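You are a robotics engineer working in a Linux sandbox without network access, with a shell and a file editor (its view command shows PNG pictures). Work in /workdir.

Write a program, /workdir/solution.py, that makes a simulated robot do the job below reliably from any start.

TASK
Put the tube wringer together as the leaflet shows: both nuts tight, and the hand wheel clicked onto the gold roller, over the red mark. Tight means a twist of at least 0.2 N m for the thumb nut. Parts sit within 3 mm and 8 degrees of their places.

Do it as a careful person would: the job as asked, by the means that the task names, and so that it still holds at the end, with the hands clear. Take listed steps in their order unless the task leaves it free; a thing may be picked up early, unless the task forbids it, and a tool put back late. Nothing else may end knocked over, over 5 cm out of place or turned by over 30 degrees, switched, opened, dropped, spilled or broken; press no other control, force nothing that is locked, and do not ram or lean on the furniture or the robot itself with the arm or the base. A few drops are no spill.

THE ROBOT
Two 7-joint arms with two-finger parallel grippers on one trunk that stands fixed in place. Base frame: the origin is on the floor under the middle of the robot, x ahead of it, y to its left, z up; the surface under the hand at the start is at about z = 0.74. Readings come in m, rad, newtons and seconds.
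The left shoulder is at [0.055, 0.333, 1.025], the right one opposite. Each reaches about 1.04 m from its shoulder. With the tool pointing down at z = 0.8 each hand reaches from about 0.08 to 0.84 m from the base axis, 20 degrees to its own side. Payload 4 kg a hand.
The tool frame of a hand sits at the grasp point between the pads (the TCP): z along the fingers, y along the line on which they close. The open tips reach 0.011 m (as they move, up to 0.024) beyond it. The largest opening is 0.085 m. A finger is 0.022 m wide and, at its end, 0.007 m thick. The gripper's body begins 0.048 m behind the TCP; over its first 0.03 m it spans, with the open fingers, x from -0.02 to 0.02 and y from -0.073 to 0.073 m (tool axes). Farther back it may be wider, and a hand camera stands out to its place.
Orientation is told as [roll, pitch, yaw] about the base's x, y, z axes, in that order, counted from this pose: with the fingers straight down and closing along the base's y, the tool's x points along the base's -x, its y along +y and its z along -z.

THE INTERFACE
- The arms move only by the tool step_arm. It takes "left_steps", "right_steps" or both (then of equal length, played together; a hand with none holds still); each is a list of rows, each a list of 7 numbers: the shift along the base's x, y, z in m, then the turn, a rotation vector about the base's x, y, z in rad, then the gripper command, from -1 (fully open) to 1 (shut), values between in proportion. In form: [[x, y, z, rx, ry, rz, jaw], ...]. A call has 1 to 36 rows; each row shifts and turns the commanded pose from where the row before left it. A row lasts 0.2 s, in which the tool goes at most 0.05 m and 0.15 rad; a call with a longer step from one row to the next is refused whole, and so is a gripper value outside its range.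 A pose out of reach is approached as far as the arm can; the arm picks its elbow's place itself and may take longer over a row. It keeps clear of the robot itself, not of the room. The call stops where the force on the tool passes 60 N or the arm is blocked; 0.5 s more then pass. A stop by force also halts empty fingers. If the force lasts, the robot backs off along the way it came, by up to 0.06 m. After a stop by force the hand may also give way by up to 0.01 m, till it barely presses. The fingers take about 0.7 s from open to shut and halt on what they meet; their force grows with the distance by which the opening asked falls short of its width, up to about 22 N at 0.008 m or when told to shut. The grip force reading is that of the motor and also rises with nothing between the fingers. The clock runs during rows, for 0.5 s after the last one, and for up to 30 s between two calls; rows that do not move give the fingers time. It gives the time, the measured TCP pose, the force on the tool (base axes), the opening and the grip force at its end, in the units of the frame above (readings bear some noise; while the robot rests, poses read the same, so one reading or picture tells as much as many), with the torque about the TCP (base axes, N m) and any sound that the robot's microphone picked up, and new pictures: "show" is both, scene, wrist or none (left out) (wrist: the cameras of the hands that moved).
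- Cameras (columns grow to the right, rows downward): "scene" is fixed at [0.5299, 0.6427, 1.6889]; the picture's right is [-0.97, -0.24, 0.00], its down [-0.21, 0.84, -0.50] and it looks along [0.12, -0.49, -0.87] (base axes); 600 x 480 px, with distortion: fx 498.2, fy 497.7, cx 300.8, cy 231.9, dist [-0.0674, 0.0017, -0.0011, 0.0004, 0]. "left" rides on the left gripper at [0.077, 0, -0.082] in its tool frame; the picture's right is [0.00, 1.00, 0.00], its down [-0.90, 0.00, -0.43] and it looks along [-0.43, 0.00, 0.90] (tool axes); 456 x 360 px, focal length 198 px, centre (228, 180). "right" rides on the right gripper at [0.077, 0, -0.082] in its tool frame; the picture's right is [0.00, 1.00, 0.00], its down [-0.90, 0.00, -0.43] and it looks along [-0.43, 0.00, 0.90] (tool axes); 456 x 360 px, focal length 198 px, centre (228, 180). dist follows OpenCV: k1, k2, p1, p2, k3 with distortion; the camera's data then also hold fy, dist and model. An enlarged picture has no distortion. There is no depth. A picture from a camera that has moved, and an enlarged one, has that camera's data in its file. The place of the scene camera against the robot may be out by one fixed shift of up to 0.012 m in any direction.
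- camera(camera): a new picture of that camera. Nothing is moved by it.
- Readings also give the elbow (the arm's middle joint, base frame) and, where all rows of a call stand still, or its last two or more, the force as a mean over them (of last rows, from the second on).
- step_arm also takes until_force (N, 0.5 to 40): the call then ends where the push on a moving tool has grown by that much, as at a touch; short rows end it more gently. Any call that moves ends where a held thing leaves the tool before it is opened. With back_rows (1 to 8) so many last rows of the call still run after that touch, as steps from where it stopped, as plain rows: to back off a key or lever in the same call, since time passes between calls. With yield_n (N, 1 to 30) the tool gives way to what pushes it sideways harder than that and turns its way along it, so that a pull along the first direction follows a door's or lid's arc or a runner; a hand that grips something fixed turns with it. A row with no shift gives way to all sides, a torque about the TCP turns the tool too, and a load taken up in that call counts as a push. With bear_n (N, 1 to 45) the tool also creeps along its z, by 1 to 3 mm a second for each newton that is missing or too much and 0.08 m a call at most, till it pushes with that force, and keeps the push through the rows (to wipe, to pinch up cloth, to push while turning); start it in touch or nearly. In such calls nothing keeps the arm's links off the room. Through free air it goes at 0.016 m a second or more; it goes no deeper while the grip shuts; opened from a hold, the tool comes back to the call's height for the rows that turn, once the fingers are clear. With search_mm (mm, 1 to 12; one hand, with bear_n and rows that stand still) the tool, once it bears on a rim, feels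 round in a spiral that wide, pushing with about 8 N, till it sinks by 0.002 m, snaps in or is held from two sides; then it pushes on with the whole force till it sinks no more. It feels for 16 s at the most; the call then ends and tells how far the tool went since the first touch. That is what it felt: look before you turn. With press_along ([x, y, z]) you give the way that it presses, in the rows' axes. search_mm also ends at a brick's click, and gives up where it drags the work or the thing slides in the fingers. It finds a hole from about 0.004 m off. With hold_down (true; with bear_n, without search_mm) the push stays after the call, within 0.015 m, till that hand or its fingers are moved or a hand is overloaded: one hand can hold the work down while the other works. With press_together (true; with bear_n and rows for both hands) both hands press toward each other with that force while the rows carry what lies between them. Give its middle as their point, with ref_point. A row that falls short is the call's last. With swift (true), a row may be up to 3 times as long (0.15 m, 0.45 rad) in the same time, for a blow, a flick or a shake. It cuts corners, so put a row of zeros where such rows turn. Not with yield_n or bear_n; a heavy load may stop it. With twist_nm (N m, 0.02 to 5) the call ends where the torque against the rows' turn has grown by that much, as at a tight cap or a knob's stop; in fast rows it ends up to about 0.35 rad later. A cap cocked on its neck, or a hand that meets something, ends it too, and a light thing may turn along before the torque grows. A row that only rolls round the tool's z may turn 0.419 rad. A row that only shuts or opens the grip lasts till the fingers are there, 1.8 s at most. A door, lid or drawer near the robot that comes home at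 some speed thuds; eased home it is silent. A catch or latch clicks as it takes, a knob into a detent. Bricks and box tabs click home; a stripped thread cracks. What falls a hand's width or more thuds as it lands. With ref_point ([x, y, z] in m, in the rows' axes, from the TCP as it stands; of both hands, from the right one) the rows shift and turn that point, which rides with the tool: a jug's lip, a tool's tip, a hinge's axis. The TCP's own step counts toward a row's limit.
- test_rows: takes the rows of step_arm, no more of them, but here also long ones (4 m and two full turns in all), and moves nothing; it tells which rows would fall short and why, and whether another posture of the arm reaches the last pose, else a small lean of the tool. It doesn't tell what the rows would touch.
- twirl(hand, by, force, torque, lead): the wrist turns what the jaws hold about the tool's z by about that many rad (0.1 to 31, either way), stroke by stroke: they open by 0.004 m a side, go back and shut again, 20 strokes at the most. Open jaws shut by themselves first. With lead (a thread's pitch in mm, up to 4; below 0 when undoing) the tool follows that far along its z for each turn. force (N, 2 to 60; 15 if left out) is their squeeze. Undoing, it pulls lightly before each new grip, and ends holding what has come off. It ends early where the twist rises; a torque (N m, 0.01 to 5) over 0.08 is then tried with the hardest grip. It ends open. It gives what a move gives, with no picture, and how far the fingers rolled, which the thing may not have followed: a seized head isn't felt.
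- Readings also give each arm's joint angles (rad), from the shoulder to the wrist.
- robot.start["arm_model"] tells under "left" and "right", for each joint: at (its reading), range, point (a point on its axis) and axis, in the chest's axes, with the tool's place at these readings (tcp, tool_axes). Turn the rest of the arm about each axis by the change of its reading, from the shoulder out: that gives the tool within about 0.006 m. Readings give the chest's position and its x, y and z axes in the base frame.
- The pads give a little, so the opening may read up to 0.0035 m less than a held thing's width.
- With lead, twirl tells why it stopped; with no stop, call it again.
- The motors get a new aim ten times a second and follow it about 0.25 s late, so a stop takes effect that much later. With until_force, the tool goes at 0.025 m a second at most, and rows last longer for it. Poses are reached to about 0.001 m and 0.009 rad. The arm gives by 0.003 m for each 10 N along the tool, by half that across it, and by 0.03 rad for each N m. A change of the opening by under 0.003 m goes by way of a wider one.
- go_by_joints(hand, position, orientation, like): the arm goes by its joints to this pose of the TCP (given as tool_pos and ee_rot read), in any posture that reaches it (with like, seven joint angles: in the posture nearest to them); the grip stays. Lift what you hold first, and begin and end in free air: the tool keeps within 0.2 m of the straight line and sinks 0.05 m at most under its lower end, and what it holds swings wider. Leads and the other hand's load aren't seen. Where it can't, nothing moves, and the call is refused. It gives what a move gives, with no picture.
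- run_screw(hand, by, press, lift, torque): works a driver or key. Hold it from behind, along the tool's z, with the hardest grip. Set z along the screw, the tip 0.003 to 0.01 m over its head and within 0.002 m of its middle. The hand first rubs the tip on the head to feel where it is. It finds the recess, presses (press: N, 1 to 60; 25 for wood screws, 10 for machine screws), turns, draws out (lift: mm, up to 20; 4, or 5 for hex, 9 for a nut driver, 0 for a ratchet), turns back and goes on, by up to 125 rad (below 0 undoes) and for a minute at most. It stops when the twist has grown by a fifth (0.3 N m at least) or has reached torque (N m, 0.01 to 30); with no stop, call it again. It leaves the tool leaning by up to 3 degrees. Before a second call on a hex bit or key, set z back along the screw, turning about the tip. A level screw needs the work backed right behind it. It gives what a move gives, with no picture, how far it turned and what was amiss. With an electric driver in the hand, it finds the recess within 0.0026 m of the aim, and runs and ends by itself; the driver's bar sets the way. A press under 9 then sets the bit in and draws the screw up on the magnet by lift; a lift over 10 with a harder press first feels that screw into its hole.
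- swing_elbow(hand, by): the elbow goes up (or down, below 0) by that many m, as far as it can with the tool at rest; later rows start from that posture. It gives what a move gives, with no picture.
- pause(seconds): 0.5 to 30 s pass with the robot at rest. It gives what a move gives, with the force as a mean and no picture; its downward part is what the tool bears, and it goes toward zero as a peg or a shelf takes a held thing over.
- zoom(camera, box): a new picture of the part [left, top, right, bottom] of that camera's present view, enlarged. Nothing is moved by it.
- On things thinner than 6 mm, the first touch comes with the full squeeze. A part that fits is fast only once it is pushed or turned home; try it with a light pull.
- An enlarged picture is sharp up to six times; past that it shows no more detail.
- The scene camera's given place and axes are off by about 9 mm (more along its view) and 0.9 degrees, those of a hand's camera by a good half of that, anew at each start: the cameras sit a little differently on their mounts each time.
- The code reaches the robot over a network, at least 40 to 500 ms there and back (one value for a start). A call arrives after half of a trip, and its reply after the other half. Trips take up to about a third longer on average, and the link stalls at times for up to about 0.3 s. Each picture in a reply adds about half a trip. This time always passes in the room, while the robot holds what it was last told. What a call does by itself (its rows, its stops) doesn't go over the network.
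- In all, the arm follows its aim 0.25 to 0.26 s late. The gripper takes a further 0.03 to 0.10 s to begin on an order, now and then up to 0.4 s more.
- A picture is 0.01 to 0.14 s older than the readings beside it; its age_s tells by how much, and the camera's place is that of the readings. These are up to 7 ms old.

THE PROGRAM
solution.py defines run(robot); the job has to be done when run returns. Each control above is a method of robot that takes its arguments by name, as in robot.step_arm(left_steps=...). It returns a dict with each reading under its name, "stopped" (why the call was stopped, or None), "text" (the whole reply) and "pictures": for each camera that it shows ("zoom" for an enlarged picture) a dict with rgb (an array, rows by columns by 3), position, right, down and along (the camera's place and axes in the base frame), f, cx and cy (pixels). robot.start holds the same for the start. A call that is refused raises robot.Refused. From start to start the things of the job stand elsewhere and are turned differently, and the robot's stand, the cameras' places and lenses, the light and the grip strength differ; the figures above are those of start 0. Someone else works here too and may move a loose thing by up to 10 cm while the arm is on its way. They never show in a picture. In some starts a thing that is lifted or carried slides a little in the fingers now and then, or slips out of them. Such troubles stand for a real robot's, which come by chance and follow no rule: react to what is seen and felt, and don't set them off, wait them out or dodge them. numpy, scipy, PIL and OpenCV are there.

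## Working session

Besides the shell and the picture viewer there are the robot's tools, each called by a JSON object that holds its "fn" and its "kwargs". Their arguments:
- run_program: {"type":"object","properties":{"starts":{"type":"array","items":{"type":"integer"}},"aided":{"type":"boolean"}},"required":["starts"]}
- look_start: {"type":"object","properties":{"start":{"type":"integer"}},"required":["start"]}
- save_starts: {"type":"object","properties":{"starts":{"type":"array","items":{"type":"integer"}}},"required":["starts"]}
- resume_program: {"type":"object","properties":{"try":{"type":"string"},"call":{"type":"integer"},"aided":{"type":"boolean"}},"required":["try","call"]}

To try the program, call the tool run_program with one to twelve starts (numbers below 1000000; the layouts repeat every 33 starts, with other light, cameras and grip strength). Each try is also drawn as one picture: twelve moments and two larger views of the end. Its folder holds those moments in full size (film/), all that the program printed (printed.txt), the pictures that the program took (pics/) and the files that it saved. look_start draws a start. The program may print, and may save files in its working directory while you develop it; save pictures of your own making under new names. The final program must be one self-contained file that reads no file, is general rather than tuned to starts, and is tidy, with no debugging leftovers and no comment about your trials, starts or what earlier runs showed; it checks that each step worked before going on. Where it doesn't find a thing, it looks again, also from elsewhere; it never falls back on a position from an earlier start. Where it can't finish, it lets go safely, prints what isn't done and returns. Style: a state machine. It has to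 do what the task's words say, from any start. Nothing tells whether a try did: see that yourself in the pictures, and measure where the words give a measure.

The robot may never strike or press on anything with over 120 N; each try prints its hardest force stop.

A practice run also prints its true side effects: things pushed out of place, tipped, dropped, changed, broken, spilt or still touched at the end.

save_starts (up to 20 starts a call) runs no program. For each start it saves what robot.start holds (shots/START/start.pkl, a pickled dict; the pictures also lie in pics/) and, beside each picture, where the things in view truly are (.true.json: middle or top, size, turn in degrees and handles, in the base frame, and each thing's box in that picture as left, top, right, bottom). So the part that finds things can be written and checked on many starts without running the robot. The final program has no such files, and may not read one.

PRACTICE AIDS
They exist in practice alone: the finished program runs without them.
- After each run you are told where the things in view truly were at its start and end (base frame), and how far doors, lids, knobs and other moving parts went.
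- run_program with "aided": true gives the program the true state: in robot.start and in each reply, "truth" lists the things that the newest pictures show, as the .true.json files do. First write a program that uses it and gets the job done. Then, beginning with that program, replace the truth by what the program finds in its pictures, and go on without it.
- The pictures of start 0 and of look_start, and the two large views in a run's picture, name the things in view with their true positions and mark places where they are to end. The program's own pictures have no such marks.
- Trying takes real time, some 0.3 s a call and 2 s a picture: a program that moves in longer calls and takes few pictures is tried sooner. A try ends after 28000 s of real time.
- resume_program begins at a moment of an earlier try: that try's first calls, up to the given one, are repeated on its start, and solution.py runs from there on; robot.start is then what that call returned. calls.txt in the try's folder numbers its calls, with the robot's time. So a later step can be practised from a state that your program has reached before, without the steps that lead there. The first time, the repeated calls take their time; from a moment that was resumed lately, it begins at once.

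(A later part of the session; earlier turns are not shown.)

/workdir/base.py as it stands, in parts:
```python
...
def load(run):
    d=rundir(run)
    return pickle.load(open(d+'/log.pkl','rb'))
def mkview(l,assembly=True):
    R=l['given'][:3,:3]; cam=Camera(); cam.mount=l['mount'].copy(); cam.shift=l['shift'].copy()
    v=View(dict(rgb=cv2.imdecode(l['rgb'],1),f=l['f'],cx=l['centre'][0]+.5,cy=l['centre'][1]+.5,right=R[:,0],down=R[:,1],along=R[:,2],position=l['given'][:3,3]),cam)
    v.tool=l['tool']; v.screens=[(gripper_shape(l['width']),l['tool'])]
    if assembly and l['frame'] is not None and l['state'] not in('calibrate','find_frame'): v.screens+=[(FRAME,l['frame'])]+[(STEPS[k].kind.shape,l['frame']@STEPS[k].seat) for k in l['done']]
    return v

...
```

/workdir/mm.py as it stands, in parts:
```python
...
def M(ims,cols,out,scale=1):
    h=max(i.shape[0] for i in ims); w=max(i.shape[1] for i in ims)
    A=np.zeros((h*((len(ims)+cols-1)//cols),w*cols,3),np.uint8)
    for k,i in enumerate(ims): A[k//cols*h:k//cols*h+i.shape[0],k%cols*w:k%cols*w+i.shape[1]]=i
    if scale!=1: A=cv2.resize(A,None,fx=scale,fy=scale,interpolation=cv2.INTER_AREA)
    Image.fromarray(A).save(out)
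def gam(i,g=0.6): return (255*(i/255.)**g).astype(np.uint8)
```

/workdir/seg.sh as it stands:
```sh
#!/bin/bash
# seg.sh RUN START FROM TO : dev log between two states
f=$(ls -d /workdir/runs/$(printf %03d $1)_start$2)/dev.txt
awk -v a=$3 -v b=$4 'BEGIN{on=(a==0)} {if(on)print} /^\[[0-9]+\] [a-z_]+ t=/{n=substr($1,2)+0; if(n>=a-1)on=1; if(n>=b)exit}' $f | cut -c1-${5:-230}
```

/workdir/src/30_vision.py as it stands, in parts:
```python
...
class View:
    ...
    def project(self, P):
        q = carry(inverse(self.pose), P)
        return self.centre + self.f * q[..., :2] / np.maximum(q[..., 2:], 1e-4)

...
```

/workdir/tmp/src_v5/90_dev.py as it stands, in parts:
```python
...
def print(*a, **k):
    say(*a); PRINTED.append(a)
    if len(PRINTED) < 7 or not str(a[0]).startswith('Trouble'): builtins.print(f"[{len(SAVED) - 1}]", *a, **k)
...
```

View /workdir/tmp/a.png

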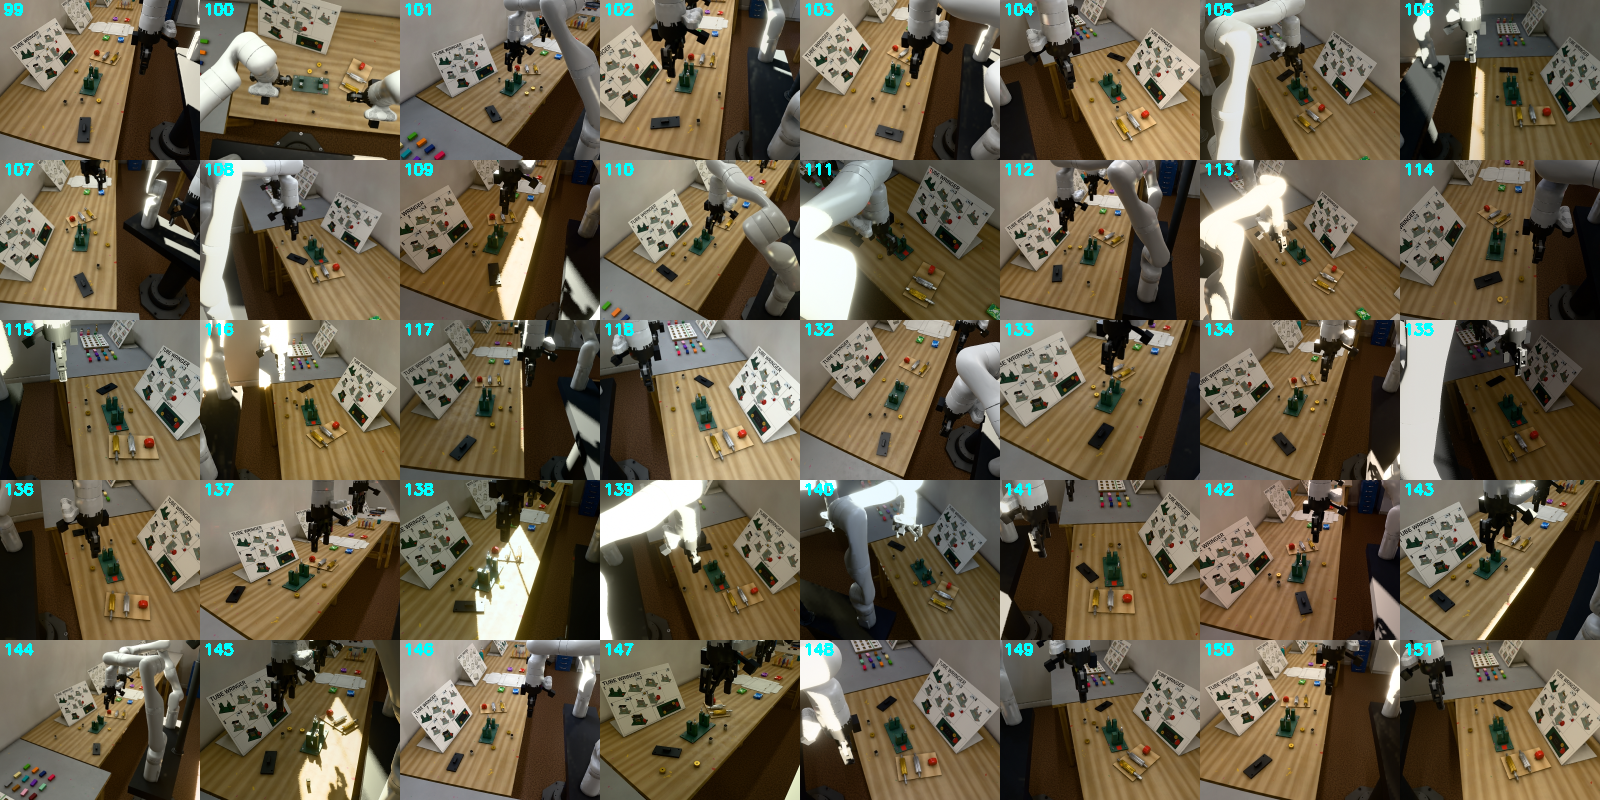

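{"fn": "run_program", "kwargs": {"starts": [109,138,145,106,143,75,111,135,117,113], "aided": true}}

```text
start 109: the program ran to its end; ended at 1207 s after 318 calls; force stops 0; side effects: none; picture: runs/023_start109/film.png
truly, at the start (base frame, m): gold roller middle [0.549, -0.348, 0.761], turned 65.0 degrees; silver roller middle [0.602, -0.309, 0.761], turned 35.0 degrees; pressure block middle [0.71, 0.019, 0.755], turned 146.0 degrees; pressure block middle [0.644, 0.064, 0.755], turned -19.0 degrees; wringer bridge middle [0.496, 0.147, 0.752], turned 116.0 degrees; hand wheel middle [0.667, -0.275, 0.769], turned -153.0 degrees; thumb nut middle [0.436, -0.155, 0.747], turned 90.0 degrees; thumb nut middle [0.667, -0.005, 0.747], turned -86.0 degrees; roller rest middle [0.606, -0.306, 0.746], turned -63.0 degrees
truly, at the end (base frame, m): gold roller middle [0.566, -0.085, 0.775], turned 167.0 degrees; silver roller middle [0.566, -0.075, 0.801], turned 20.0 degrees; pressure block middle [0.566, -0.126, 0.821], turned -90.0 degrees; pressure block middle [0.566, -0.024, 0.821], turned -90.0 degrees; wringer bridge middle [0.566, -0.076, 0.849], turned 90.0 degrees; hand wheel middle [0.567, -0.153, 0.775], turned -180.0 degrees; thumb nut middle [0.585, -0.126, 0.853], turned 108.0 degrees; thumb nut middle [0.547, -0.024, 0.853], turned -22.0 degrees; crimson swatch middle [0.554, 0.577, 0.75], turned -96.0 degrees; blue painting middle [0.476, -0.65, 0.748], turned -86.0 degrees; navy swatch middle [0.623, 0.578, 0.75], turned -96.0 degrees; roller rest middle [0.606, -0.306, 0.746], turned -63.0 degrees; green painting middle [0.606, -0.65, 0.748], turned -93.0 degrees
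[23] Trouble: the part left the fingers
[67] retest fingers rolled: 0.0 strokes: 2 stopped: the twist at the wrist rose to the torque asked for
[67] retest fingers rolled: 0.0 strokes: 2 stopped: the twist at the wrist rose to the torque asked for
[68] The tube wringer is assembled.

start 138: the program ran to its end; ended at 1317 s after 296 calls; force stops 0; side effects: none; picture: runs/023_start138/film.png
truly, at the start (base frame, m): gold roller middle [0.474, -0.208, 0.761], turned 50.0 degrees; silver roller middle [0.536, -0.184, 0.761], turned 20.0 degrees; pressure block middle [0.672, 0.117, 0.755], turned 162.0 degrees; pressure block middle [0.685, 0.166, 0.755], turned 137.0 degrees; wringer bridge middle [0.566, 0.225, 0.752], turned -159.0 degrees; hand wheel middle [0.607, -0.168, 0.769], turned -168.0 degrees; thumb nut middle [0.484, 0.058, 0.747], turned 105.0 degrees; thumb nut middle [0.673, 0.01, 0.747], turned 11.0 degrees; roller rest middle [0.54, -0.183, 0.746], turned -78.0 degrees
truly, at the end (base frame, m): gold roller middle [0.566, 0.015, 0.775], turned 1.0 degrees; silver roller middle [0.567, 0.026, 0.801], turned 1.0 degrees; pressure block middle [0.566, 0.076, 0.821], turned 90.0 degrees; pressure block middle [0.566, -0.026, 0.821], turned 90.0 degrees; wringer bridge middle [0.567, 0.024, 0.849], turned 90.0 degrees; hand wheel middle [0.567, -0.053, 0.775], turned 180.0 degrees; thumb nut middle [0.585, -0.026, 0.853], turned -144.0 degrees; thumb nut middle [0.547, 0.076, 0.853], turned 74.0 degrees; blue painting middle [0.476, -0.55, 0.748], turned -86.0 degrees; green painting middle [0.606, -0.55, 0.748], turned -93.0 degrees; crimson swatch middle [0.554, 0.677, 0.75], turned -96.0 degrees
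[9] Trouble: no way to take the silver roller to its place
[14] Trouble: the silver roller is not where it was seen
[62] retest fingers rolled: 0.227 strokes: 2 stopped: the twist at the wrist rose to the torque asked for
[62] retest fingers rolled: 0.035 strokes: 2 stopped: the twist at the wrist rose to the torque asked for
[63] The tube wringer is assembled.

start 145: the program ran to its end; ended at 965 s after 233 calls; force stops 0; side effects: none; picture: runs/023_start145/film.png
truly, at the start (base frame, m): gold roller middle [0.274, -0.1, 0.761], turned 7.0 degrees; silver roller middle [0.336, -0.124, 0.761], turned -23.0 degrees; pressure block middle [0.577, 0.109, 0.755], turned -133.0 degrees; pressure block middle [0.365, 0.33, 0.755], turned -151.0 degrees; wringer bridge middle [0.56, 0.285, 0.752], turned -70.0 degrees; hand wheel middle [0.399, -0.161, 0.769], turned 149.0 degrees; thumb nut middle [0.501, 0.03, 0.747], turned 76.0 degrees; thumb nut middle [0.568, 0.042, 0.747], turned 67.0 degrees; roller rest middle [0.34, -0.126, 0.746], turned -120.0 degrees; tube wringer leaflet middle [0.749, 0.077, 0.873], turned -98.0 degrees
truly, at the end (base frame, m): gold roller middle [0.416, 0.065, 0.775], turned 2.0 degrees; silver roller middle [0.416, 0.076, 0.801], turned 2.0 degrees; pressure block middle [0.416, 0.024, 0.821], turned 0.0 degrees; pressure block middle [0.416, 0.126, 0.821], turned 180.0 degrees; wringer bridge middle [0.417, 0.074, 0.849], turned 90.0 degrees; hand wheel middle [0.416, -0.003, 0.775], turned 180.0 degrees; thumb nut middle [0.435, 0.024, 0.853], turned 100.0 degrees; thumb nut middle [0.397, 0.126, 0.853], turned 72.0 degrees; blue painting middle [0.326, -0.5, 0.748], turned -86.0 degrees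; green painting middle [0.456, -0.5, 0.748], turned -93.0 degrees; crimson swatch middle [0.404, 0.727, 0.75], turned -96.0 degrees; navy swatch middle [0.473, 0.728, 0.75], turned -96.0 degrees; orange swatch middle [0.535, 0.726, 0.75], turned -94.0 degrees
[55] retest fingers rolled: 0.0 strokes: 2 stopped: the twist at the wrist rose to the torque asked for
[55] retest fingers rolled: 0.0 strokes: 2 stopped: the twist at the wrist rose to the torque asked for
[56] The tube wringer is assembled.

start 106: the program ran to its end; ended at 1199 s after 272 calls; force stops 0; side effects: none; picture: runs/023_start106/film.png
truly, at the start (base frame, m): gold roller middle [0.629, -0.214, 0.761], turned 35.0 degrees; silver roller middle [0.695, -0.206, 0.761], turned 6.0 degrees; pressure block middle [0.412, -0.044, 0.755], turned 132.0 degrees; pressure block middle [0.529, -0.079, 0.755], turned -33.0 degrees; wringer bridge middle [0.624, 0.214, 0.752], turned -7.0 degrees; hand wheel middle [0.768, -0.208, 0.769], turned 178.0 degrees; thumb nut middle [0.753, 0.1, 0.747], turned 101.0 degrees; thumb nut middle [0.776, 0.163, 0.747], turned -7.0 degrees; roller rest middle [0.7, -0.206, 0.746], turned -92.0 degrees
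truly, at the end (base frame, m): gold roller middle [0.616, -0.035, 0.775], turned 1.0 degrees; silver roller middle [0.616, -0.024, 0.801], turned 1.0 degrees; pressure block middle [0.616, 0.026, 0.821], turned 90.0 degrees; pressure block middle [0.616, -0.076, 0.821], turned -90.0 degrees; wringer bridge middle [0.615, -0.025, 0.849], turned -90.0 degrees; hand wheel middle [0.616, -0.103, 0.775], turned -180.0 degrees; thumb nut middle [0.597, 0.026, 0.853], turned 60.0 degrees; thumb nut middle [0.635, -0.076, 0.853], turned -23.0 degrees; blue painting middle [0.526, -0.6, 0.748], turned -86.0 degrees; crimson swatch middle [0.604, 0.627, 0.75], turned -96.0 degrees
[28] Trouble: the bridge is not where it was seen
[58] retest fingers rolled: 0.0 strokes: 2 stopped: the twist at the wrist rose to the torque asked for
[58] retest fingers rolled: 0.384 strokes: 2 stopped: the twist at the wrist rose to the torque asked for
[59] The tube wringer is assembled.

start 143: the program ran to its end; ended at 1002 s after 255 calls; force stops 0; side effects: none; picture: runs/023_start143/film.png
truly, at the start (base frame, m): gold roller middle [0.542, -0.157, 0.761], turned 37.0 degrees; silver roller middle [0.607, -0.146, 0.761], turned 8.0 degrees; pressure block middle [0.528, 0.105, 0.755], turned -16.0 degrees; pressure block middle [0.633, 0.301, 0.755], turned -173.0 degrees; wringer bridge middle [0.671, 0.44, 0.752], turned -9.0 degrees; hand wheel middle [0.68, -0.146, 0.769], turned 180.0 degrees; thumb nut middle [0.725, 0.305, 0.747], turned 157.0 degrees; thumb nut middle [0.711, 0.192, 0.747], turned 42.0 degrees; roller rest middle [0.612, -0.146, 0.746], turned -90.0 degrees
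truly, at the end (base frame, m): gold roller middle [0.616, 0.115, 0.775], turned 180.0 degrees; silver roller middle [0.616, 0.126, 0.801], turned 180.0 degrees; pressure block middle [0.616, 0.176, 0.821], turned -90.0 degrees; pressure block middle [0.616, 0.074, 0.821], turned -180.0 degrees; wringer bridge middle [0.617, 0.125, 0.849], turned -90.0 degrees; hand wheel middle [0.616, 0.047, 0.775], turned 180.0 degrees; thumb nut middle [0.635, 0.074, 0.853], turned -154.0 degrees; thumb nut middle [0.597, 0.176, 0.853], turned 91.0 degrees; blue painting middle [0.526, -0.45, 0.748], turned -86.0 degrees; green painting middle [0.656, -0.45, 0.748], turned -93.0 degrees
[53] retest fingers rolled: 0.017 strokes: 2 stopped: the twist at the wrist rose to the torque asked for
[53] retest fingers rolled: 0.0 strokes: 2 stopped: the twist at the wrist rose to the torque asked for
[54] The tube wringer is assembled.

start 75: the program ran to its end; ended at 1298 s after 339 calls; force stops 0; side effects: none; picture: runs/023_start75/film.png
truly, at the start (base frame, m): gold roller middle [0.574, -0.159, 0.761], turned 31.0 degrees; silver roller middle [0.64, -0.155, 0.761], turned 2.0 degrees; pressure block middle [0.502, 0.212, 0.755], turned -6.0 degrees; pressure block middle [0.722, 0.202, 0.755], turned -43.0 degrees; wringer bridge middle [0.536, 0.021, 0.752], turned 126.0 degrees; hand wheel middle [0.712, -0.162, 0.769], turned 174.0 degrees; thumb nut middle [0.821, -0.02, 0.747], turned -49.0 degrees; thumb nut middle [0.676, 0.222, 0.747], turned 35.0 degrees; roller rest middle [0.644, -0.155, 0.746], turned -96.0 degrees
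truly, at the end (base frame, m): gold roller middle [0.666, 0.015, 0.775], turned 20.0 degrees; silver roller middle [0.666, 0.024, 0.801], turned 5.0 degrees; pressure block middle [0.666, -0.026, 0.821], turned 0.0 degrees; pressure block middle [0.666, 0.076, 0.821], turned -89.0 degrees; wringer bridge middle [0.666, 0.025, 0.849], turned 90.0 degrees; hand wheel middle [0.666, -0.053, 0.775], turned 180.0 degrees; thumb nut middle [0.685, -0.026, 0.853], turned 55.0 degrees; thumb nut middle [0.647, 0.076, 0.853], turned 92.0 degrees; blue painting middle [0.576, -0.55, 0.748], turned -86.0 degrees
[45] Trouble: the part left the fingers
[56] Trouble: the part left the fingers
[73] retest fingers rolled: 0.017 strokes: 2 stopped: the twist at the wrist rose to the torque asked for
[73] retest fingers rolled: 0.0 strokes: 2 stopped: the twist at the wrist rose to the torque asked for
[74] The tube wringer is assembled.

start 111: the program ran to its end; ended at 3228 s after 754 calls; force stops 0; side effects: none; picture: runs/023_start111/film.png
truly, at the start (base frame, m): gold roller middle [0.489, -0.312, 0.761], turned 50.0 degrees; silver roller middle [0.55, -0.288, 0.761], turned 20.0 degrees; pressure block middle [0.732, 0.03, 0.755], turned -85.0 degrees; pressure block middle [0.836, 0.277, 0.755], turned -40.0 degrees; wringer bridge middle [0.488, 0.246, 0.752], turned -64.0 degrees; hand wheel middle [0.622, -0.272, 0.769], turned -168.0 degrees; thumb nut middle [0.51, -0.03, 0.747], turned -39.0 degrees; thumb nut middle [0.74, 0.074, 0.747], turned 116.0 degrees; roller rest middle [0.555, -0.287, 0.746], turned -78.0 degrees
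truly, at the end (base frame, m): gold roller middle [0.616, -0.036, 0.775], turned 0.0 degrees; silver roller middle [0.615, -0.025, 0.801], turned 0.0 degrees; pressure block middle [0.616, -0.076, 0.821], turned 0.0 degrees; wringer bridge middle [0.616, -0.025, 0.849], turned -90.0 degrees; hand wheel middle [0.616, -0.104, 0.775], turned 0.0 degrees; thumb nut middle [0.597, 0.026, 0.853], turned -38.0 degrees; thumb nut middle [0.635, -0.076, 0.853], turned -80.0 degrees; blue painting middle [0.526, -0.6, 0.748], turned -86.0 degrees; roller rest middle [0.555, -0.287, 0.746], turned -78.0 degrees; crimson swatch middle [0.604, 0.627, 0.75], turned -96.0 degrees; green painting middle [0.656, -0.6, 0.748], turned -93.0 degrees
[42] Trouble: the fingers missed the thumb nut
[63] Trouble: the arm was stopped: stopped in row 3 (right hand): the held thing left the tool; the commanded pose is now the measured one
[67] Trouble: no way to take the hand wheel to its place
[74] Trouble: the hand wheel is not where it was seen
[78] Trouble: no hand wheel was seen
[82] Trouble: no way to take the hand wheel to its place
[147] Not fitted: hand wheel.

start 135: the program ran to its end; ended at 959 s after 265 calls; force stops 0; side effects: none; picture: runs/023_start135/film.png
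truly, at the start (base frame, m): gold roller middle [0.399, -0.234, 0.761], turned 38.0 degrees; silver roller middle [0.464, -0.222, 0.761], turned 8.0 degrees; pressure block middle [0.4, 0.248, 0.755], turned -163.0 degrees; pressure block middle [0.325, 0.068, 0.755], turned 91.0 degrees; wringer bridge middle [0.545, 0.273, 0.752], turned 17.0 degrees; hand wheel middle [0.537, -0.222, 0.769], turned -180.0 degrees; thumb nut middle [0.616, 0.007, 0.747], turned 146.0 degrees; thumb nut middle [0.643, -0.075, 0.747], turned -51.0 degrees; roller rest middle [0.469, -0.222, 0.746], turned -90.0 degrees; crimson swatch middle [0.504, 0.627, 0.75], turned -96.0 degrees; tube wringer leaflet middle [0.805, 0.094, 0.873], turned -96.0 degrees
truly, at the end (base frame, m): gold roller middle [0.516, -0.035, 0.775], turned 1.0 degrees; silver roller middle [0.516, -0.024, 0.801], turned 3.0 degrees; pressure block middle [0.516, -0.076, 0.821], turned 180.0 degrees; pressure block middle [0.516, 0.026, 0.821], turned 90.0 degrees; wringer bridge middle [0.516, -0.026, 0.849], turned -90.0 degrees; hand wheel middle [0.516, -0.103, 0.775], turned 180.0 degrees; thumb nut middle [0.497, 0.026, 0.853], turned 25.0 degrees; thumb nut middle [0.535, -0.076, 0.853], turned -129.0 degrees; blue painting middle [0.426, -0.6, 0.748], turned -86.0 degrees; crimson swatch middle [0.504, 0.627, 0.75], turned -96.0 degrees; green painting middle [0.556, -0.6, 0.748], turned -93.0 degrees; navy swatch middle [0.573, 0.628, 0.75], turned -96.0 degrees; roller rest middle [0.469, -0.222, 0.746], turned -90.0 degrees; mint swatch middle [0.504, 0.712, 0.75], turned -90.0 degrees; orange swatch middle [0.635, 0.626, 0.75], turned -94.0 degrees
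[53] retest fingers rolled: 0.017 strokes: 2 stopped: the twist at the wrist rose to the torque asked for
[53] retest fingers rolled: 0.035 strokes: 2 stopped: the twist at the wrist rose to the torque asked for
[54] The tube wringer is assembled.

start 117: the program ran to its end; ended at 976 s after 262 calls; force stops 0; side effects: none; picture: runs/023_start117/film.png
truly, at the start (base frame, m): gold roller middle [0.616, -0.35, 0.761], turned 47.0 degrees; silver roller middle [0.678, -0.328, 0.761], turned 17.0 degrees; pressure block middle [0.532, -0.225, 0.755], turned -38.0 degrees; pressure block middle [0.52, -0.04, 0.755], turned 160.0 degrees; wringer bridge middle [0.722, 0.234, 0.752], turned -115.0 degrees; hand wheel middle [0.75, -0.316, 0.769], turned -170.0 degrees; thumb nut middle [0.577, -0.048, 0.747], turned -149.0 degrees; thumb nut middle [0.606, 0.086, 0.747], turned -33.0 degrees; roller rest middle [0.683, -0.327, 0.746], turned -80.0 degrees
truly, at the end (base frame, m): gold roller middle [0.666, -0.085, 0.775], turned 177.0 degrees; silver roller middle [0.666, -0.074, 0.801], turned 177.0 degrees; pressure block middle [0.666, -0.126, 0.821], turned -90.0 degrees; pressure block middle [0.666, -0.024, 0.821], turned 90.0 degrees; wringer bridge middle [0.666, -0.076, 0.849], turned -90.0 degrees; hand wheel middle [0.667, -0.153, 0.775], turned -180.0 degrees; thumb nut middle [0.647, -0.024, 0.853], turned -97.0 degrees; thumb nut middle [0.685, -0.126, 0.853], turned 17.0 degrees; blue painting middle [0.576, -0.65, 0.748], turned -86.0 degrees; crimson swatch middle [0.654, 0.577, 0.75], turned -96.0 degrees
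[53] retest fingers rolled: 0.017 strokes: 2 stopped: the twist at the wrist rose to the torque asked for
[53] retest fingers rolled: 0.0 strokes: 2 stopped: the twist at the wrist rose to the torque asked for
[54] The tube wringer is assembled.

start 113: the program ran to its end; ended at 1519 s after 344 calls; force stops 0; side effects: none; picture: runs/023_start113/film.png
truly, at the start (base frame, m): gold roller middle [0.647, -0.291, 0.761], turned 57.0 degrees; silver roller middle [0.704, -0.259, 0.761], turned 27.0 degrees; pressure block middle [0.512, 0.039, 0.755], turned 94.0 degrees; pressure block middle [0.719, 0.231, 0.755], turned 42.0 degrees; wringer bridge middle [0.79, 0.311, 0.752], turned 89.0 degrees; hand wheel middle [0.773, -0.235, 0.769], turned -161.0 degrees; thumb nut middle [0.54, -0.004, 0.747], turned 144.0 degrees; thumb nut middle [0.606, 0.156, 0.747], turned 75.0 degrees
truly, at the end (base frame, m): gold roller middle [0.667, 0.015, 0.775], turned 1.0 degrees; silver roller middle [0.667, 0.026, 0.801], turned 1.0 degrees; pressure block middle [0.666, 0.076, 0.821], turned 90.0 degrees; pressure block middle [0.666, -0.026, 0.821], turned 0.0 degrees; wringer bridge middle [0.666, 0.025, 0.849], turned 90.0 degrees; hand wheel middle [0.667, -0.053, 0.775], turned 180.0 degrees; thumb nut middle [0.685, -0.026, 0.853], turned -166.0 degrees; thumb nut middle [0.647, 0.076, 0.853], turned 125.0 degrees; blue painting middle [0.576, -0.55, 0.748], turned -86.0 degrees
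[34] Trouble: the thumb nut is not where it was seen
[53] Trouble: the hand wheel is not where it was seen
[59] Trouble: no way to take the hand wheel to its place
[69] retest fingers rolled: 0.035 strokes: 2 stopped: the twist at the wrist rose to the torque asked for
[69] retest fingers rolled: 0.017 strokes: 2 stopped: the twist at the wrist rose to the torque asked for
[70] The tube wringer is assembled.
```

```bash
cd /workdir && ./seg.sh 23 111 58 76 330; grep -E '^Trouble' runs/023_start111/dev.txt | sort | uniq -c
```

```text
    view#52 true [([0.622, -0.272, 0.769], -168.0)]
    spot#53 0 0.75 (0.6216,-0.2718,0.7688,-78.5); 0 0.64 (0.6222,-0.2670,0.7608,-75.8); 0 0.45 (0.6291,-0.2704,0.7688,16.3); 0 0.45 (0.6267,-0.2663,0.7608,-163.2)
[58] approach t=1158 cpu=4.7 
    feel [ 0.68 -7.56 27.37] -> [-0.62 -1.16  0.47] F [ 0.1 -0.8  0. ]
    feel [167.98   5.56  -6.6 ] -> [167.98   5.06  16.1 ] F [-0.3 -0.8 -0.8]
[59] pick t=1171 cpu=0.0 w 0.0414 q [-0.11  0.89 -0.12  1.32 -0.22  1.   -1.21]
[60] carry_over t=1174 cpu=0.1 w 0.0414 q [ 0.16  0.9  -0.08  1.37 -0.29  0.83 -1.58]
    view#54 true [([0.616, -0.126, 0.774], 180.0)]
    fit#54 WHEEL s=0.61 (0.6166,-0.1255,0.7740,-89.8) d=[0.7  0.11 0.42] [ 0.   -0.89  0.17] 
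    fit#54 WHEEL s=0.60 (0.6166,-0.1256,0.7740,-89.8) d=[0.82 0.11 0.5 ] [ 0.   -1.07  0.15] 
    fit#54 WHEEL s=0.44 (0.6164,-0.1206,0.7742,90.4) d=[-1.05  0.09  0.27] [ 0.   -0.13  0.15] 
     > 1180s F [ 0.5 -0.4 -2.8] T [-0.05, 0.01, 0.0] w 0.0411 (0.6166,-0.1043,0.7887,-90.3) heard: snap | stopped in row 13 (right hand): TOUCH
    feel [16.62  0.3  -0.07] -> [-1.08  0.91  0.13] F [ 0.5 -0.4 -2.8]
[61] insert t=1180 cpu=0.4 
     > 1182s F [ 1.  -1.8 -2.5] T [-0.09, 0.02, -0.01] w 0.0411 (0.6159,-0.1046,0.7889,-90.4) stopped in row 3 (right hand): TOUCH
    feel [-1.08  0.91  0.13] -> [-0.82  0.19  0.34] F [ 1.  -1.8 -2.5]
[62] click_on t=1182 cpu=0.0 
     > 1185s F [ 0.2 -0.1 -0.4] T [0.0, -0.01, 0.02] w 0.048 (0.6195,-0.1178,0.8272,-90.4) stopped in row 3 (right hand): the held thing left the tool; the commanded pose is now the measured one
    MOVE FAILED right [('(0.6159,-0.1165,0.8343,-90.3)', '-0.099', '1.57')] q [ 0.17  0.84 -0.07  1.35 -0.31  0.89 -1.61] | time: 1184.8 | left_tool_pos: [0.3902, 0.4699, 1.0851] | left_ee_rot: [0.004, 0.0, 3.14] | left_ft_force: [0.1, 0.1, -0.4] | left_wrist_torque: [0.02, 0.01, 0.0] | left_width: 0.0 | left_grasp_force: 33.2 |
[63] press_home t=1185 cpu=0.1 
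Trouble: the arm was stopped: stopped in row 3 (right hand): the held thing left the tool; the commanded pose is now the measured one
[64] recover t=1196 cpu=0.0 
    view#55 true [([0.616, -0.104, 0.775], 0.0)]
[65] survey t=1244 cpu=30.7 hand wheel/0 0.61 (0.6131,-0.1043,0.7688,89.1)
    spot#62 0 0.53 (0.6335,-0.0237,0.8543,-179.6); 0 0.51 (0.6364,-0.0204,0.8711,-179.1); 0 0.51 (0.6344,-0.0230,0.8593,-178.8); 0 0.51 (0.6335,-0.0237,0.8540,-179.6)
    spot#64 0 0.52 (0.5820,-0.0132,0.7787,1.4); 0 0.52 (0.5857,-0.0222,0.8700,-179.8); 0 0.51 (0.5956,-0.0258,0.8618,3.2); 0 0.49 (0.5952,-0.0222,0.8688,1.1)
[66] search_frame t=1262 cpu=125.9 hand wheel/0 0.61 (0.6131,-0.1043,0.7688,89.1)
[67] choose t=1262 cpu=16.6 
Trouble: no way to take the hand wheel to its place
[68] recover t=1300 cpu=0.0 
[69] survey t=1343 cpu=29.4 hand wheel/2 0.67 (0.6158,-0.1038,0.7587,0.0)
    spot#71 2 0.51 (0.6144,-0.0982,0.7750,0.7)
    spot#73 0 0.53 (0.6495,0.0184,0.7764,-180.0); 0 0.52 (0.6495,0.0183,0.7769,-179.9); 0 0.52 (0.6495,0.0184,0.7773,-179.9); 0 0.49 (0.6500,-0.0035,0.7758,179.3)
[70] search_frame t=1364 cpu=102.2 hand wheel/2 0.67 (0.6158,-0.1038,0.7587,0.0)
[71] choose t=1364 cpu=13.3 hand wheel/2 0.67 (0.6158,-0.1038,0.7587,0.0) right cost 3.09 lean 50/41 spot hand wheel/0 1.00 (0.7158,-0.1748,0.7608,90.0)
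    spot#76 0 0.71 (0.6160,-0.1042,0.7752,-90.0); 0 0.68 (0.6160,-0.1043,0.7752,-90.1); 0 0.57 (0.6162,-0.1214,0.7715,94.3); 0 0.54 (0.6161,-0.1214,0.7714,93.4)
[72] approach t=1406 cpu=11.8 
[73] choose t=1406 cpu=1.3 hand wheel/0 0.67 (0.6160,-0.1042,0.7752,-90.0) right cost 0.90 lean 18/16 spot None
    spot#78 0 0.25 (0.6040,-0.1126,0.7688,156.8); 0 0.22 (0.6011,-0.1197,0.7608,-179.9)
[74] approach t=1429 cpu=11.6 
Trouble: the hand wheel is not where it was seen
[75] recover t=1449 cpu=0.0 
[76] survey t=1491 cpu=24.2 
     11 Trouble: no hand wheel was seen
      5 Trouble: no way to take the hand wheel to its place
      1 Trouble: the arm fell short
      1 Trouble: the arm was stopped: stopped in row 3 (right hand): the held thing left the tool; the commanded pose is now the measured one
      1 Trouble: the fingers missed the thumb nut
      3 Trouble: the hand wheel is not where it was seen
```

```bash
cd /workdir && ./seg.sh 23 113 51 64 300; echo; grep -E '^\[2\] survey' runs/023_start138/dev.txt | cut -c1-700;  ./seg.sh 23 138 8 20 300
```

```text
     > 1115s F [-0.4 -0.3  0.4] T [0.0, 0.03, -0.03] w 0.0 (0.6852,-0.0272,0.8846,-92.6) stopped in row 12 (right hand): TOUCH
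    feel [-0.3  0.8 24.3] -> [ 0.  -0.6  9.3] F [-0.4 -0.3  0.4]
[51] press_home t=1116 cpu=0.2 
[52] choose t=1116 cpu=1.2 hand wheel/0 0.61 (0.8671,-0.1178,0.7608,-135.2) right cost 1.14 lean 21/16 spot None
    view#50 true [([0.773, -0.235, 0.769], -161.0)]
    spot#51 0 0.43 (0.8678,-0.1044,0.7688,175.4); 0 0.37 (0.8654,-0.1259,0.7608,-44.3); 0 0.36 (0.8626,-0.1241,0.7688,152.5)
[53] approach t=1126 cpu=6.0 
Trouble: the hand wheel is not where it was seen
[54] recover t=1142 cpu=0.0 
[55] survey t=1191 cpu=32.5 hand wheel/2 0.78 (0.7722,-0.2343,0.7587,0.0)
    spot#59 0 0.51 (0.6992,0.0777,0.7747,179.2); 0 0.51 (0.6991,0.0763,0.7788,179.1); 0 0.49 (0.6988,0.0711,0.7818,179.9); 0 0.49 (0.6987,0.0678,0.7801,179.9)
    spot#61 0 0.45 (0.7860,-0.0657,0.8618,85.8); 0 0.45 (0.7801,-0.0610,0.8688,86.9); 0 0.44 (0.7782,-0.0452,0.8672,63.4); 0 0.44 (0.7857,-0.0455,0.8618,68.4)
[56] search_frame t=1220 cpu=128.4 hand wheel/2 0.78 (0.7722,-0.2343,0.7587,0.0)
[57] choose t=1220 cpu=16.9 hand wheel/2 0.78 (0.7722,-0.2343,0.7587,0.0) left cost 2.94 lean 45/45 spot hand wheel/0 1.00 (0.5560,-0.1253,0.7608,-45.0)
    spot#63 0 0.64 (0.7730,-0.2323,0.7687,-12.5); 0 0.59 (0.7823,-0.2382,0.7639,149.8); 0 0.54 (0.7729,-0.2321,0.7690,-12.0); 0 0.52 (0.7689,-0.2335,0.7694,163.0)
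[58] approach t=1266 cpu=11.9 
[59] choose t=1266 cpu=0.2 
Trouble: no way to take the hand wheel to its place
[60] recover t=1289 cpu=0.0 
[61] survey t=1332 cpu=27.4 hand wheel/0 0.75 (0.7723,-0.2351,0.7688,-71.1)
    spot#70 0 0.44 (0.7858,-0.0659,0.8618,85.5); 0 0.43 (0.7808,-0.0519,0.8745,-115.7); 0 0.43 (0.7800,-0.0612,0.8688,88.0); 0 0.42 (0.7931,-0.0595,0.8587,-109.1)
    spot#72 0 0.45 (0.6912,0.0166,0.8688,2.1); 0 0.45 (0.6910,0.0247,0.8618,1.5); 0 0.45 (0.6916,0.0226,0.8758,1.0); 0 0.38 (0.7214,-0.0344,0.8018,0.4)
[62] search_frame t=1355 cpu=141.7 hand wheel/0 0.75 (0.7723,-0.2351,0.7688,-71.1)
[63] choose t=1393 cpu=0.5 hand wheel/0 0.75 (0.7723,-0.2351,0.7688,-71.1) right cost 1.15 lean 17/16 spot None
    spot#75 0 0.79 (0.7727,-0.2352,0.7688,-70.1); 0 0.77 (0.7727,-0.2353,0.7689,-70.1); 2 0.61 (0.7720,-0.2270,0.7497,-0.1); 2 0.60 (0.7725,-0.2288,0.7507,-0.2)
[64] approach t=1400 cpu=13.6 

[2] survey t=138 cpu=93.3 thumb nut/0 1.09 (0.6727,0.0093,0.7470,-0.0); thumb nut/0 0.91 (0.4840,0.0581,0.7470,0.0); pressure block/0 0.82 (0.6730,0.1175,0.7550,69.5); pressure block/0 0.76 (0.6864,0.1662,0.7550,54.0); bridge/0 0.73 (0.5666,0.2247,0.7400,20.5); gold roller/0 0.68 (0.4722,-0.1981,0.7609,-77.2); hand wheel/0 0.55 (0.6164,-0.1653,0.7688,103.7); silver roller/0 0.55 (0.5997,-0.0413,0.7609,90.2)
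     > 192s F [-0.2  0.4  0.6] T [-0.03, 0.04, 0.03] w 0.0 (0.5672,0.0247,0.8116,-90.2) stopped in row 11 (left hand): TOUCH
    feel [ 0.5  0.1 24.4] -> [0.6 0.4 8. ] F [-0.2  0.4  0.6]
[8] press_home t=194 cpu=0.2 
[9] choose t=194 cpu=15.4 
Trouble: no way to take the silver roller to its place
[10] recover t=217 cpu=0.0 
    view#14 true [([0.536, -0.184, 0.761], 175.0)]
[11] survey t=284 cpu=60.4 thumb nut/0 1.10 (0.6728,0.0093,0.7470,-0.0); thumb nut/0 0.86 (0.4840,0.0583,0.7470,0.0); pressure block/0 0.82 (0.6735,0.1178,0.7550,73.5); bridge/0 0.76 (0.5671,0.2250,0.7400,20.8); pressure block/0 0.68 (0.6864,0.1669,0.7550,52.5); hand wheel/0 0.68 (0.6068,-0.1677,0.7
    spot#20 0 0.57 (0.5979,0.0254,0.7609,89.4); 0 0.55 (0.5795,0.0232,0.8079,89.1); 0 0.54 (0.5810,0.0257,0.8009,87.7); 0 0.53 (0.5842,0.0247,0.7939,93.0)
    spot#22 0 0.48 (0.6009,0.0253,0.7879,90.3); 0 0.47 (0.6006,0.0097,0.8279,89.6); 0 0.47 (0.6012,0.0255,0.7939,90.1); 0 0.46 (0.6009,0.0142,0.8209,91.8)
[12] search_frame t=310 cpu=38.8 thumb nut/0 1.10 (0.6728,0.0093,0.7470,-0.0); thumb nut/0 0.86 (0.4840,0.0583,0.7470,0.0); pressure block/0 0.82 (0.6735,0.1178,0.7550,73.5); bridge/0 0.76 (0.5671,0.2250,0.7400,20.8); pressure block/0 0.68 (0.6864,0.1669,0.7550,52.5); hand wheel/0 0.68 (0.6068,-0.16
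    fit#24 FRAME s=0.75 (0.5660,0.0249,0.7400,-90.0) d=[-0.17 -0.28 -0.  ] [ 0.    0.   -0.05] [ 0.07  2.23  0.61 10.01 -2.43 -6.89]
[13] calibrate t=364 cpu=1.2 
[13] choose t=364 cpu=2.1 silver roller/0 0.64 (0.5365,-0.1836,0.7529,102.9) right cost 0.89 lean 7/0 spot None
    spot#29 0 0.35 (0.5105,-0.1880,0.7609,92.5); 0 0.34 (0.5086,-0.1894,0.7529,92.9)
[14] approach t=374 cpu=1.2 
Trouble: the silver roller is not where it was seen
[15] recover t=384 cpu=0.0 
[16] survey t=465 cpu=63.9 thumb nut/0 1.12 (0.6727,0.0100,0.7470,0.0); thumb nut/0 0.93 (0.4839,0.0580,0.7470,0.0); bridge/0 0.78 (0.5668,0.2246,0.7400,20.7); pressure block/0 0.70 (0.6721,0.1169,0.7550,79.5); pressure block/0 0.69 (0.6862,0.1664,0.7550,53.4); hand wheel/0 0.66 (0.6074,-0.1678,0.76
    spot#37 0 0.49 (0.6000,0.0248,0.8209,90.6); 0 0.48 (0.6014,0.0256,0.8139,92.3); 0 0.47 (0.6000,0.0244,0.8184,90.3); 0 0.45 (0.5976,0.0058,0.8339,87.9)
    spot#39 0 0.58 (0.5978,0.0255,0.7609,89.5); 0 0.52 (0.5778,0.0237,0.8139,87.7); 0 0.52 (0.5771,0.0258,0.8174,90.1); 0 0.51 (0.5818,0.0484,0.8009,86.3)
[17] search_frame t=492 cpu=41.8 thumb nut/0 1.12 (0.6727,0.0100,0.7470,0.0); thumb nut/0 0.93 (0.4839,0.0580,0.7470,0.0); bridge/0 0.78 (0.5668,0.2246,0.7400,20.7); pressure block/0 0.70 (0.6721,0.1169,0.7550,79.5); pressure block/0 0.69 (0.6862,0.1664,0.7550,53.4); hand wheel/0 0.66 (0.6074,-0.167
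[18] choose t=532 cpu=1.3 silver roller/0 0.70 (0.5355,-0.1796,0.7529,102.4) right cost 0.58 lean 7/0 spot None
    spot#41 0 0.59 (0.5354,-0.1832,0.7609,102.4); 0 0.52 (0.5355,-0.1841,0.7575,102.7)
[19] approach t=539 cpu=1.3 
    feel [ 4.36  0.08 28.45] -> [-0.94  0.38  0.55] F [-0.1  0.   0.5]
    feel [208.14 -30.78 -40.5 ] -> [208.04 -29.38 -20.3 ] F [ 0.7 -1.  -2. ]
[20] pick t=548 cpu=0.0 w 0.0264 q [-0.06  0.91 -0.64  1.48  0.55  1.05  1.07]
```

```bash
cd /workdir && export OMP_NUM_THREADS=1 OPENBLAS_NUM_THREADS=1 && grep -E '^\[[0-9]+\] survey' runs/023_start113/dev.txt | grep -o -E '^\[[0-9]+\]|hand wheel[^;]*' | tr '\n' ' '; grep -E 'view#' runs/023_start113/dev.txt | head -20 | cut -c1-100; python3 - <<'E'
from base import *
L=load('23:113'); S=[(i,l) for i,l in enumerate(L) if l['state']=='survey']
print([i for i,l in S])
ims=[]
for i,l in S:
    v=mkview(l); uv=v.project(np.array([[0.773,-0.235,0.769]]))[0]
    if (uv>-20).all() and (uv<v.size+20).all() and len(ims)<6:
        im=gam(v.rgb,0.6).copy(); cv2.putText(im,str(i),(5,15),0,0.5,(0,255,255),1); ims.append(im)
L=load('23:138')
for i in 28,29,41:
    im=cv2.imdecode(L[i]['rgb'],1); cv2.putText(im,str(i),(5,15),0,0.5,(0,0,255),1); ims.append(im)
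M(ims,3,'tmp/a.png')
E
cat src/20_shapes.py
```

```text
[2] hand wheel/0 0.74 (0.7721,-0.2350,0.7688,-70.5) [36] hand wheel/0 0.61 (0.8671,-0.1178,0.7608,-135.2) [55] hand wheel/2 0.78 (0.7722,-0.2343,0.7587,0.0) [61] hand wheel/0 0.75 (0.7723,-0.2351,0.7688,-71.1)     view#15 true [([0.647, -0.291, 0.761], 57.0)]
    view#17 true [([0.666, 0.015, 0.844], 161.0)]
    view#18 true [([0.704, -0.259, 0.761], 112.0)]
    view#20 true [([0.665, 0.025, 0.844], 0.0)]
    view#21 true [([0.512, 0.039, 0.755], 94.0), ([0.719, 0.231, 0.755], 42.0)]
    view#23 true [([0.666, 0.075, 0.845], 90.0), ([0.719, 0.231, 0.755], 42.0)]
    view#24 true [([0.667, 0.076, 0.845], 90.0), ([0.719, 0.231, 0.755], 42.0)]
    view#25 true [([0.666, 0.076, 0.821], 90.0), ([0.719, 0.231, 0.755], 42.0)]
    view#27 true [([0.666, 0.076, 0.821], 90.0), ([0.665, -0.026, 0.845], 0.0)]
    view#28 true [([0.666, 0.076, 0.821], 90.0), ([0.666, -0.027, 0.846], -1.0)]
    view#29 true [([0.79, 0.311, 0.752], 89.0)]
    view#31 true [([0.667, 0.026, 0.876], 89.0)]
    view#32 true [([0.54, -0.004, 0.747], 144.0), ([0.606, 0.156, 0.747], 75.0)]
    view#33 true [([0.48, -0.062, 0.747], 143.0), ([0.606, 0.156, 0.747], 75.0)]
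    view#46 true [([0.48, -0.062, 0.747], 143.0), ([0.647, 0.077, 0.87], 154.0)]
    view#47 true [([0.48, -0.062, 0.747], 143.0), ([0.647, 0.076, 0.853], 127.0)]
    view#49 true [([0.685, -0.025, 0.871], -137.0), ([0.647, 0.076, 0.853], 127.0)]
    view#50 true [([0.773, -0.235, 0.769], -161.0)]
    view#76 true [([0.665, -0.078, 0.775], -180.0)]
[5, 6, 7, 8, 9, 10, 34, 35, 36, 37, 38, 39, 52, 53, 54, 55, 56, 57, 64, 65, 66, 67, 68, 69]


# ---------------------------------------------------------------- shapes (sizes in mm)

class Box:
    def __init__(self, x, y, z, drawn=True):
        self.low, self.high = np.sort(np.array([x, y, z], float), axis=1).T * MM
        self.drawn = drawn

    def distance(self, P):
        d = np.maximum(self.low - P, P - self.high)
        return np.linalg.norm(np.maximum(d, 0), axis=-1) + np.minimum(d.max(axis=-1), 0)

    def hides(self, P, eye, skin):
        ray = eye - P + 1e-12
        a, b = (self.low + skin - P) / ray, (self.high - skin - P) / ray
        return np.maximum(np.minimum(a, b).max(axis=1), 0) < np.minimum(np.maximum(a, b).min(axis=1), 1)

    def corners(self):
        return np.array(list(itertools.product(*zip(self.low, self.high))))

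    def edges(self, spacing):
        for k in range(3):
            for u, v in itertools.product((self.low, self.high), repeat=2):
                a = self.low.copy()
                a[k - 1], a[k - 2] = u[k - 1], v[k - 2]
                b = a.copy()
                b[k] = self.high[k]
                yield line(a, b, spacing)


class Rod:
    """A cylinder along one axis of its part."""

    def __init__(self, axis, span, radius, centre=(0, 0, 0), rims=(0, 1), drawn=True):
        self.axis, self.radius, self.centre = axis, radius * MM, np.array(centre, float) * MM
        self.span, self.rims, self.drawn = np.array(span, float) * MM, rims, drawn

    def split(self, P):
        along = (P - self.centre) @ self.axis
        return along, P - self.centre - along[..., None] * self.axis

    def distance(self, P):
        along, out = self.split(P)
        a = np.maximum(self.span[0] - along, along - self.span[1])
        r = np.linalg.norm(out, axis=-1) - self.radius
        return np.hypot(np.maximum(a, 0), np.maximum(r, 0)) + np.minimum(np.maximum(a, r), 0)

    def hides(self, P, eye, skin):
        (h, p), (eye_h, eye_p) = self.split(P), self.split(eye)
        ray, rise = eye_p - p, eye_h - h + 1e-12
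        aa, ab = (ray * ray).sum(1) + 1e-12, (ray * p).sum(1)
        root = ab * ab - aa * ((p * p).sum(1) - (self.radius - skin) ** 2)
        half = np.sqrt(np.maximum(root, 0))
        a, b = (self.span[0] + skin - h) / rise, (self.span[1] - skin - h) / rise
        enter = np.maximum(np.maximum((-ab - half) / aa, np.minimum(a, b)), 0)
        leave = np.minimum(np.minimum((-ab + half) / aa, np.maximum(a, b)), 1)
        return (root > 0) & (enter < leave)

    def corners(self):
        return np.vstack([circle(self.centre + self.axis * end, self.axis, self.radius, 1)[0] for end in self.span])

    def edges(self, spacing):
        for end in self.rims:
            yield circle(self.centre + self.axis * self.span[end], self.axis, self.radius, spacing)

    def flanks(self, eye, spacing):
        out = self.split(eye)[1]
        cos = min(self.radius / max(np.linalg.norm(out), 1e-9), 1)
        for side in (-1, 1):
            foot = self.centre + self.radius * (
                cos * unit(out) + side * np.sqrt(1 - cos * cos) * np.cross(self.axis, unit(out)))
            yield line(foot + self.axis * self.span[0], foot + self.axis * self.span[1], spacing)


def line(a, b, spacing):
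    n = max(1, int(np.linalg.norm(b - a) / spacing + 0.43))
    return a + np.outer((np.arange(n) + 0.5) / n, b - a), np.tile(unit(b - a), (n, 1))


def circle(centre, axis, radius, spacing):
    n = max(12, int(2 * np.pi * radius / spacing))
    angle = np.arange(n) * 2 * np.pi / n
    out = np.outer(np.cos(angle), np.roll(axis, 1)) + np.outer(np.sin(angle), np.roll(axis, 2))
    return centre + radius * out, np.cross(axis, out)


class Shape:
    """Solids, the first of them in the part's own colour, and further edges that show on them.

    circles are (centre, axis, radius), lines are (a, b); cell is the grain of a search for the shape.
    """

    def __init__(self, solids, circles=(), lines=(), cell=2.0):
        self.solids, self.cell, self.spacing = solids, cell * MM, 0.8 * cell * MM
        edges = []
        for solid in solids:
            for P, T in solid.edges(self.spacing) if solid.drawn else ():
                keep = self.is_corner(P, T) if isinstance(solid, Box) else slice(None)
                edges.append((P[keep], T[keep]))
        edges += [circle(np.array(c) * MM, axis, r * MM, self.spacing) for c, axis, r in circles]
        edges += [line(np.array(a) * MM, np.array(b) * MM, self.spacing) for a, b in lines]
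        self.edges = edges
        self.points = np.array([point for P, _ in edges for point in P])
        self.coloured = solids[0].corners()
        self.corners = np.vstack([solid.corners() for solid in solids])
        self.reach = np.linalg.norm(self.corners, axis=1).max()

    def is_corner(self, P, T):
        u, v = np.roll(T[0], 1) * 0.1 * MM, np.roll(T[0], 2) * 0.1 * MM
        return sum(self.distance(P + a * u + b * v) < 0 for a in (-1, 1) for b in (-1, 1)) % 2 == 1

    def distance(self, P):
        return np.min([solid.distance(P) for solid in self.solids], axis=0)

    def hides(self, P, eye, skin=0.05 * MM):
        return np.any([solid.hides(P, eye, skin) for solid in self.solids], axis=0)

    def all_edges(self, eye):
        edges = list(self.edges)
        for solid in self.solids:
            if isinstance(solid, Rod) and solid.drawn:
                edges += solid.flanks(eye, self.spacing)
        return np.vstack([P for P, _ in edges]), np.vstack([T for _, T in edges])

    def outline(self, eye):
        """Points and directions of the edges that can be seen from the eye."""
        P, T = self.all_edges(eye)
        seen = ~self.hides(P, eye)
        return P[seen], T[seen]
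```

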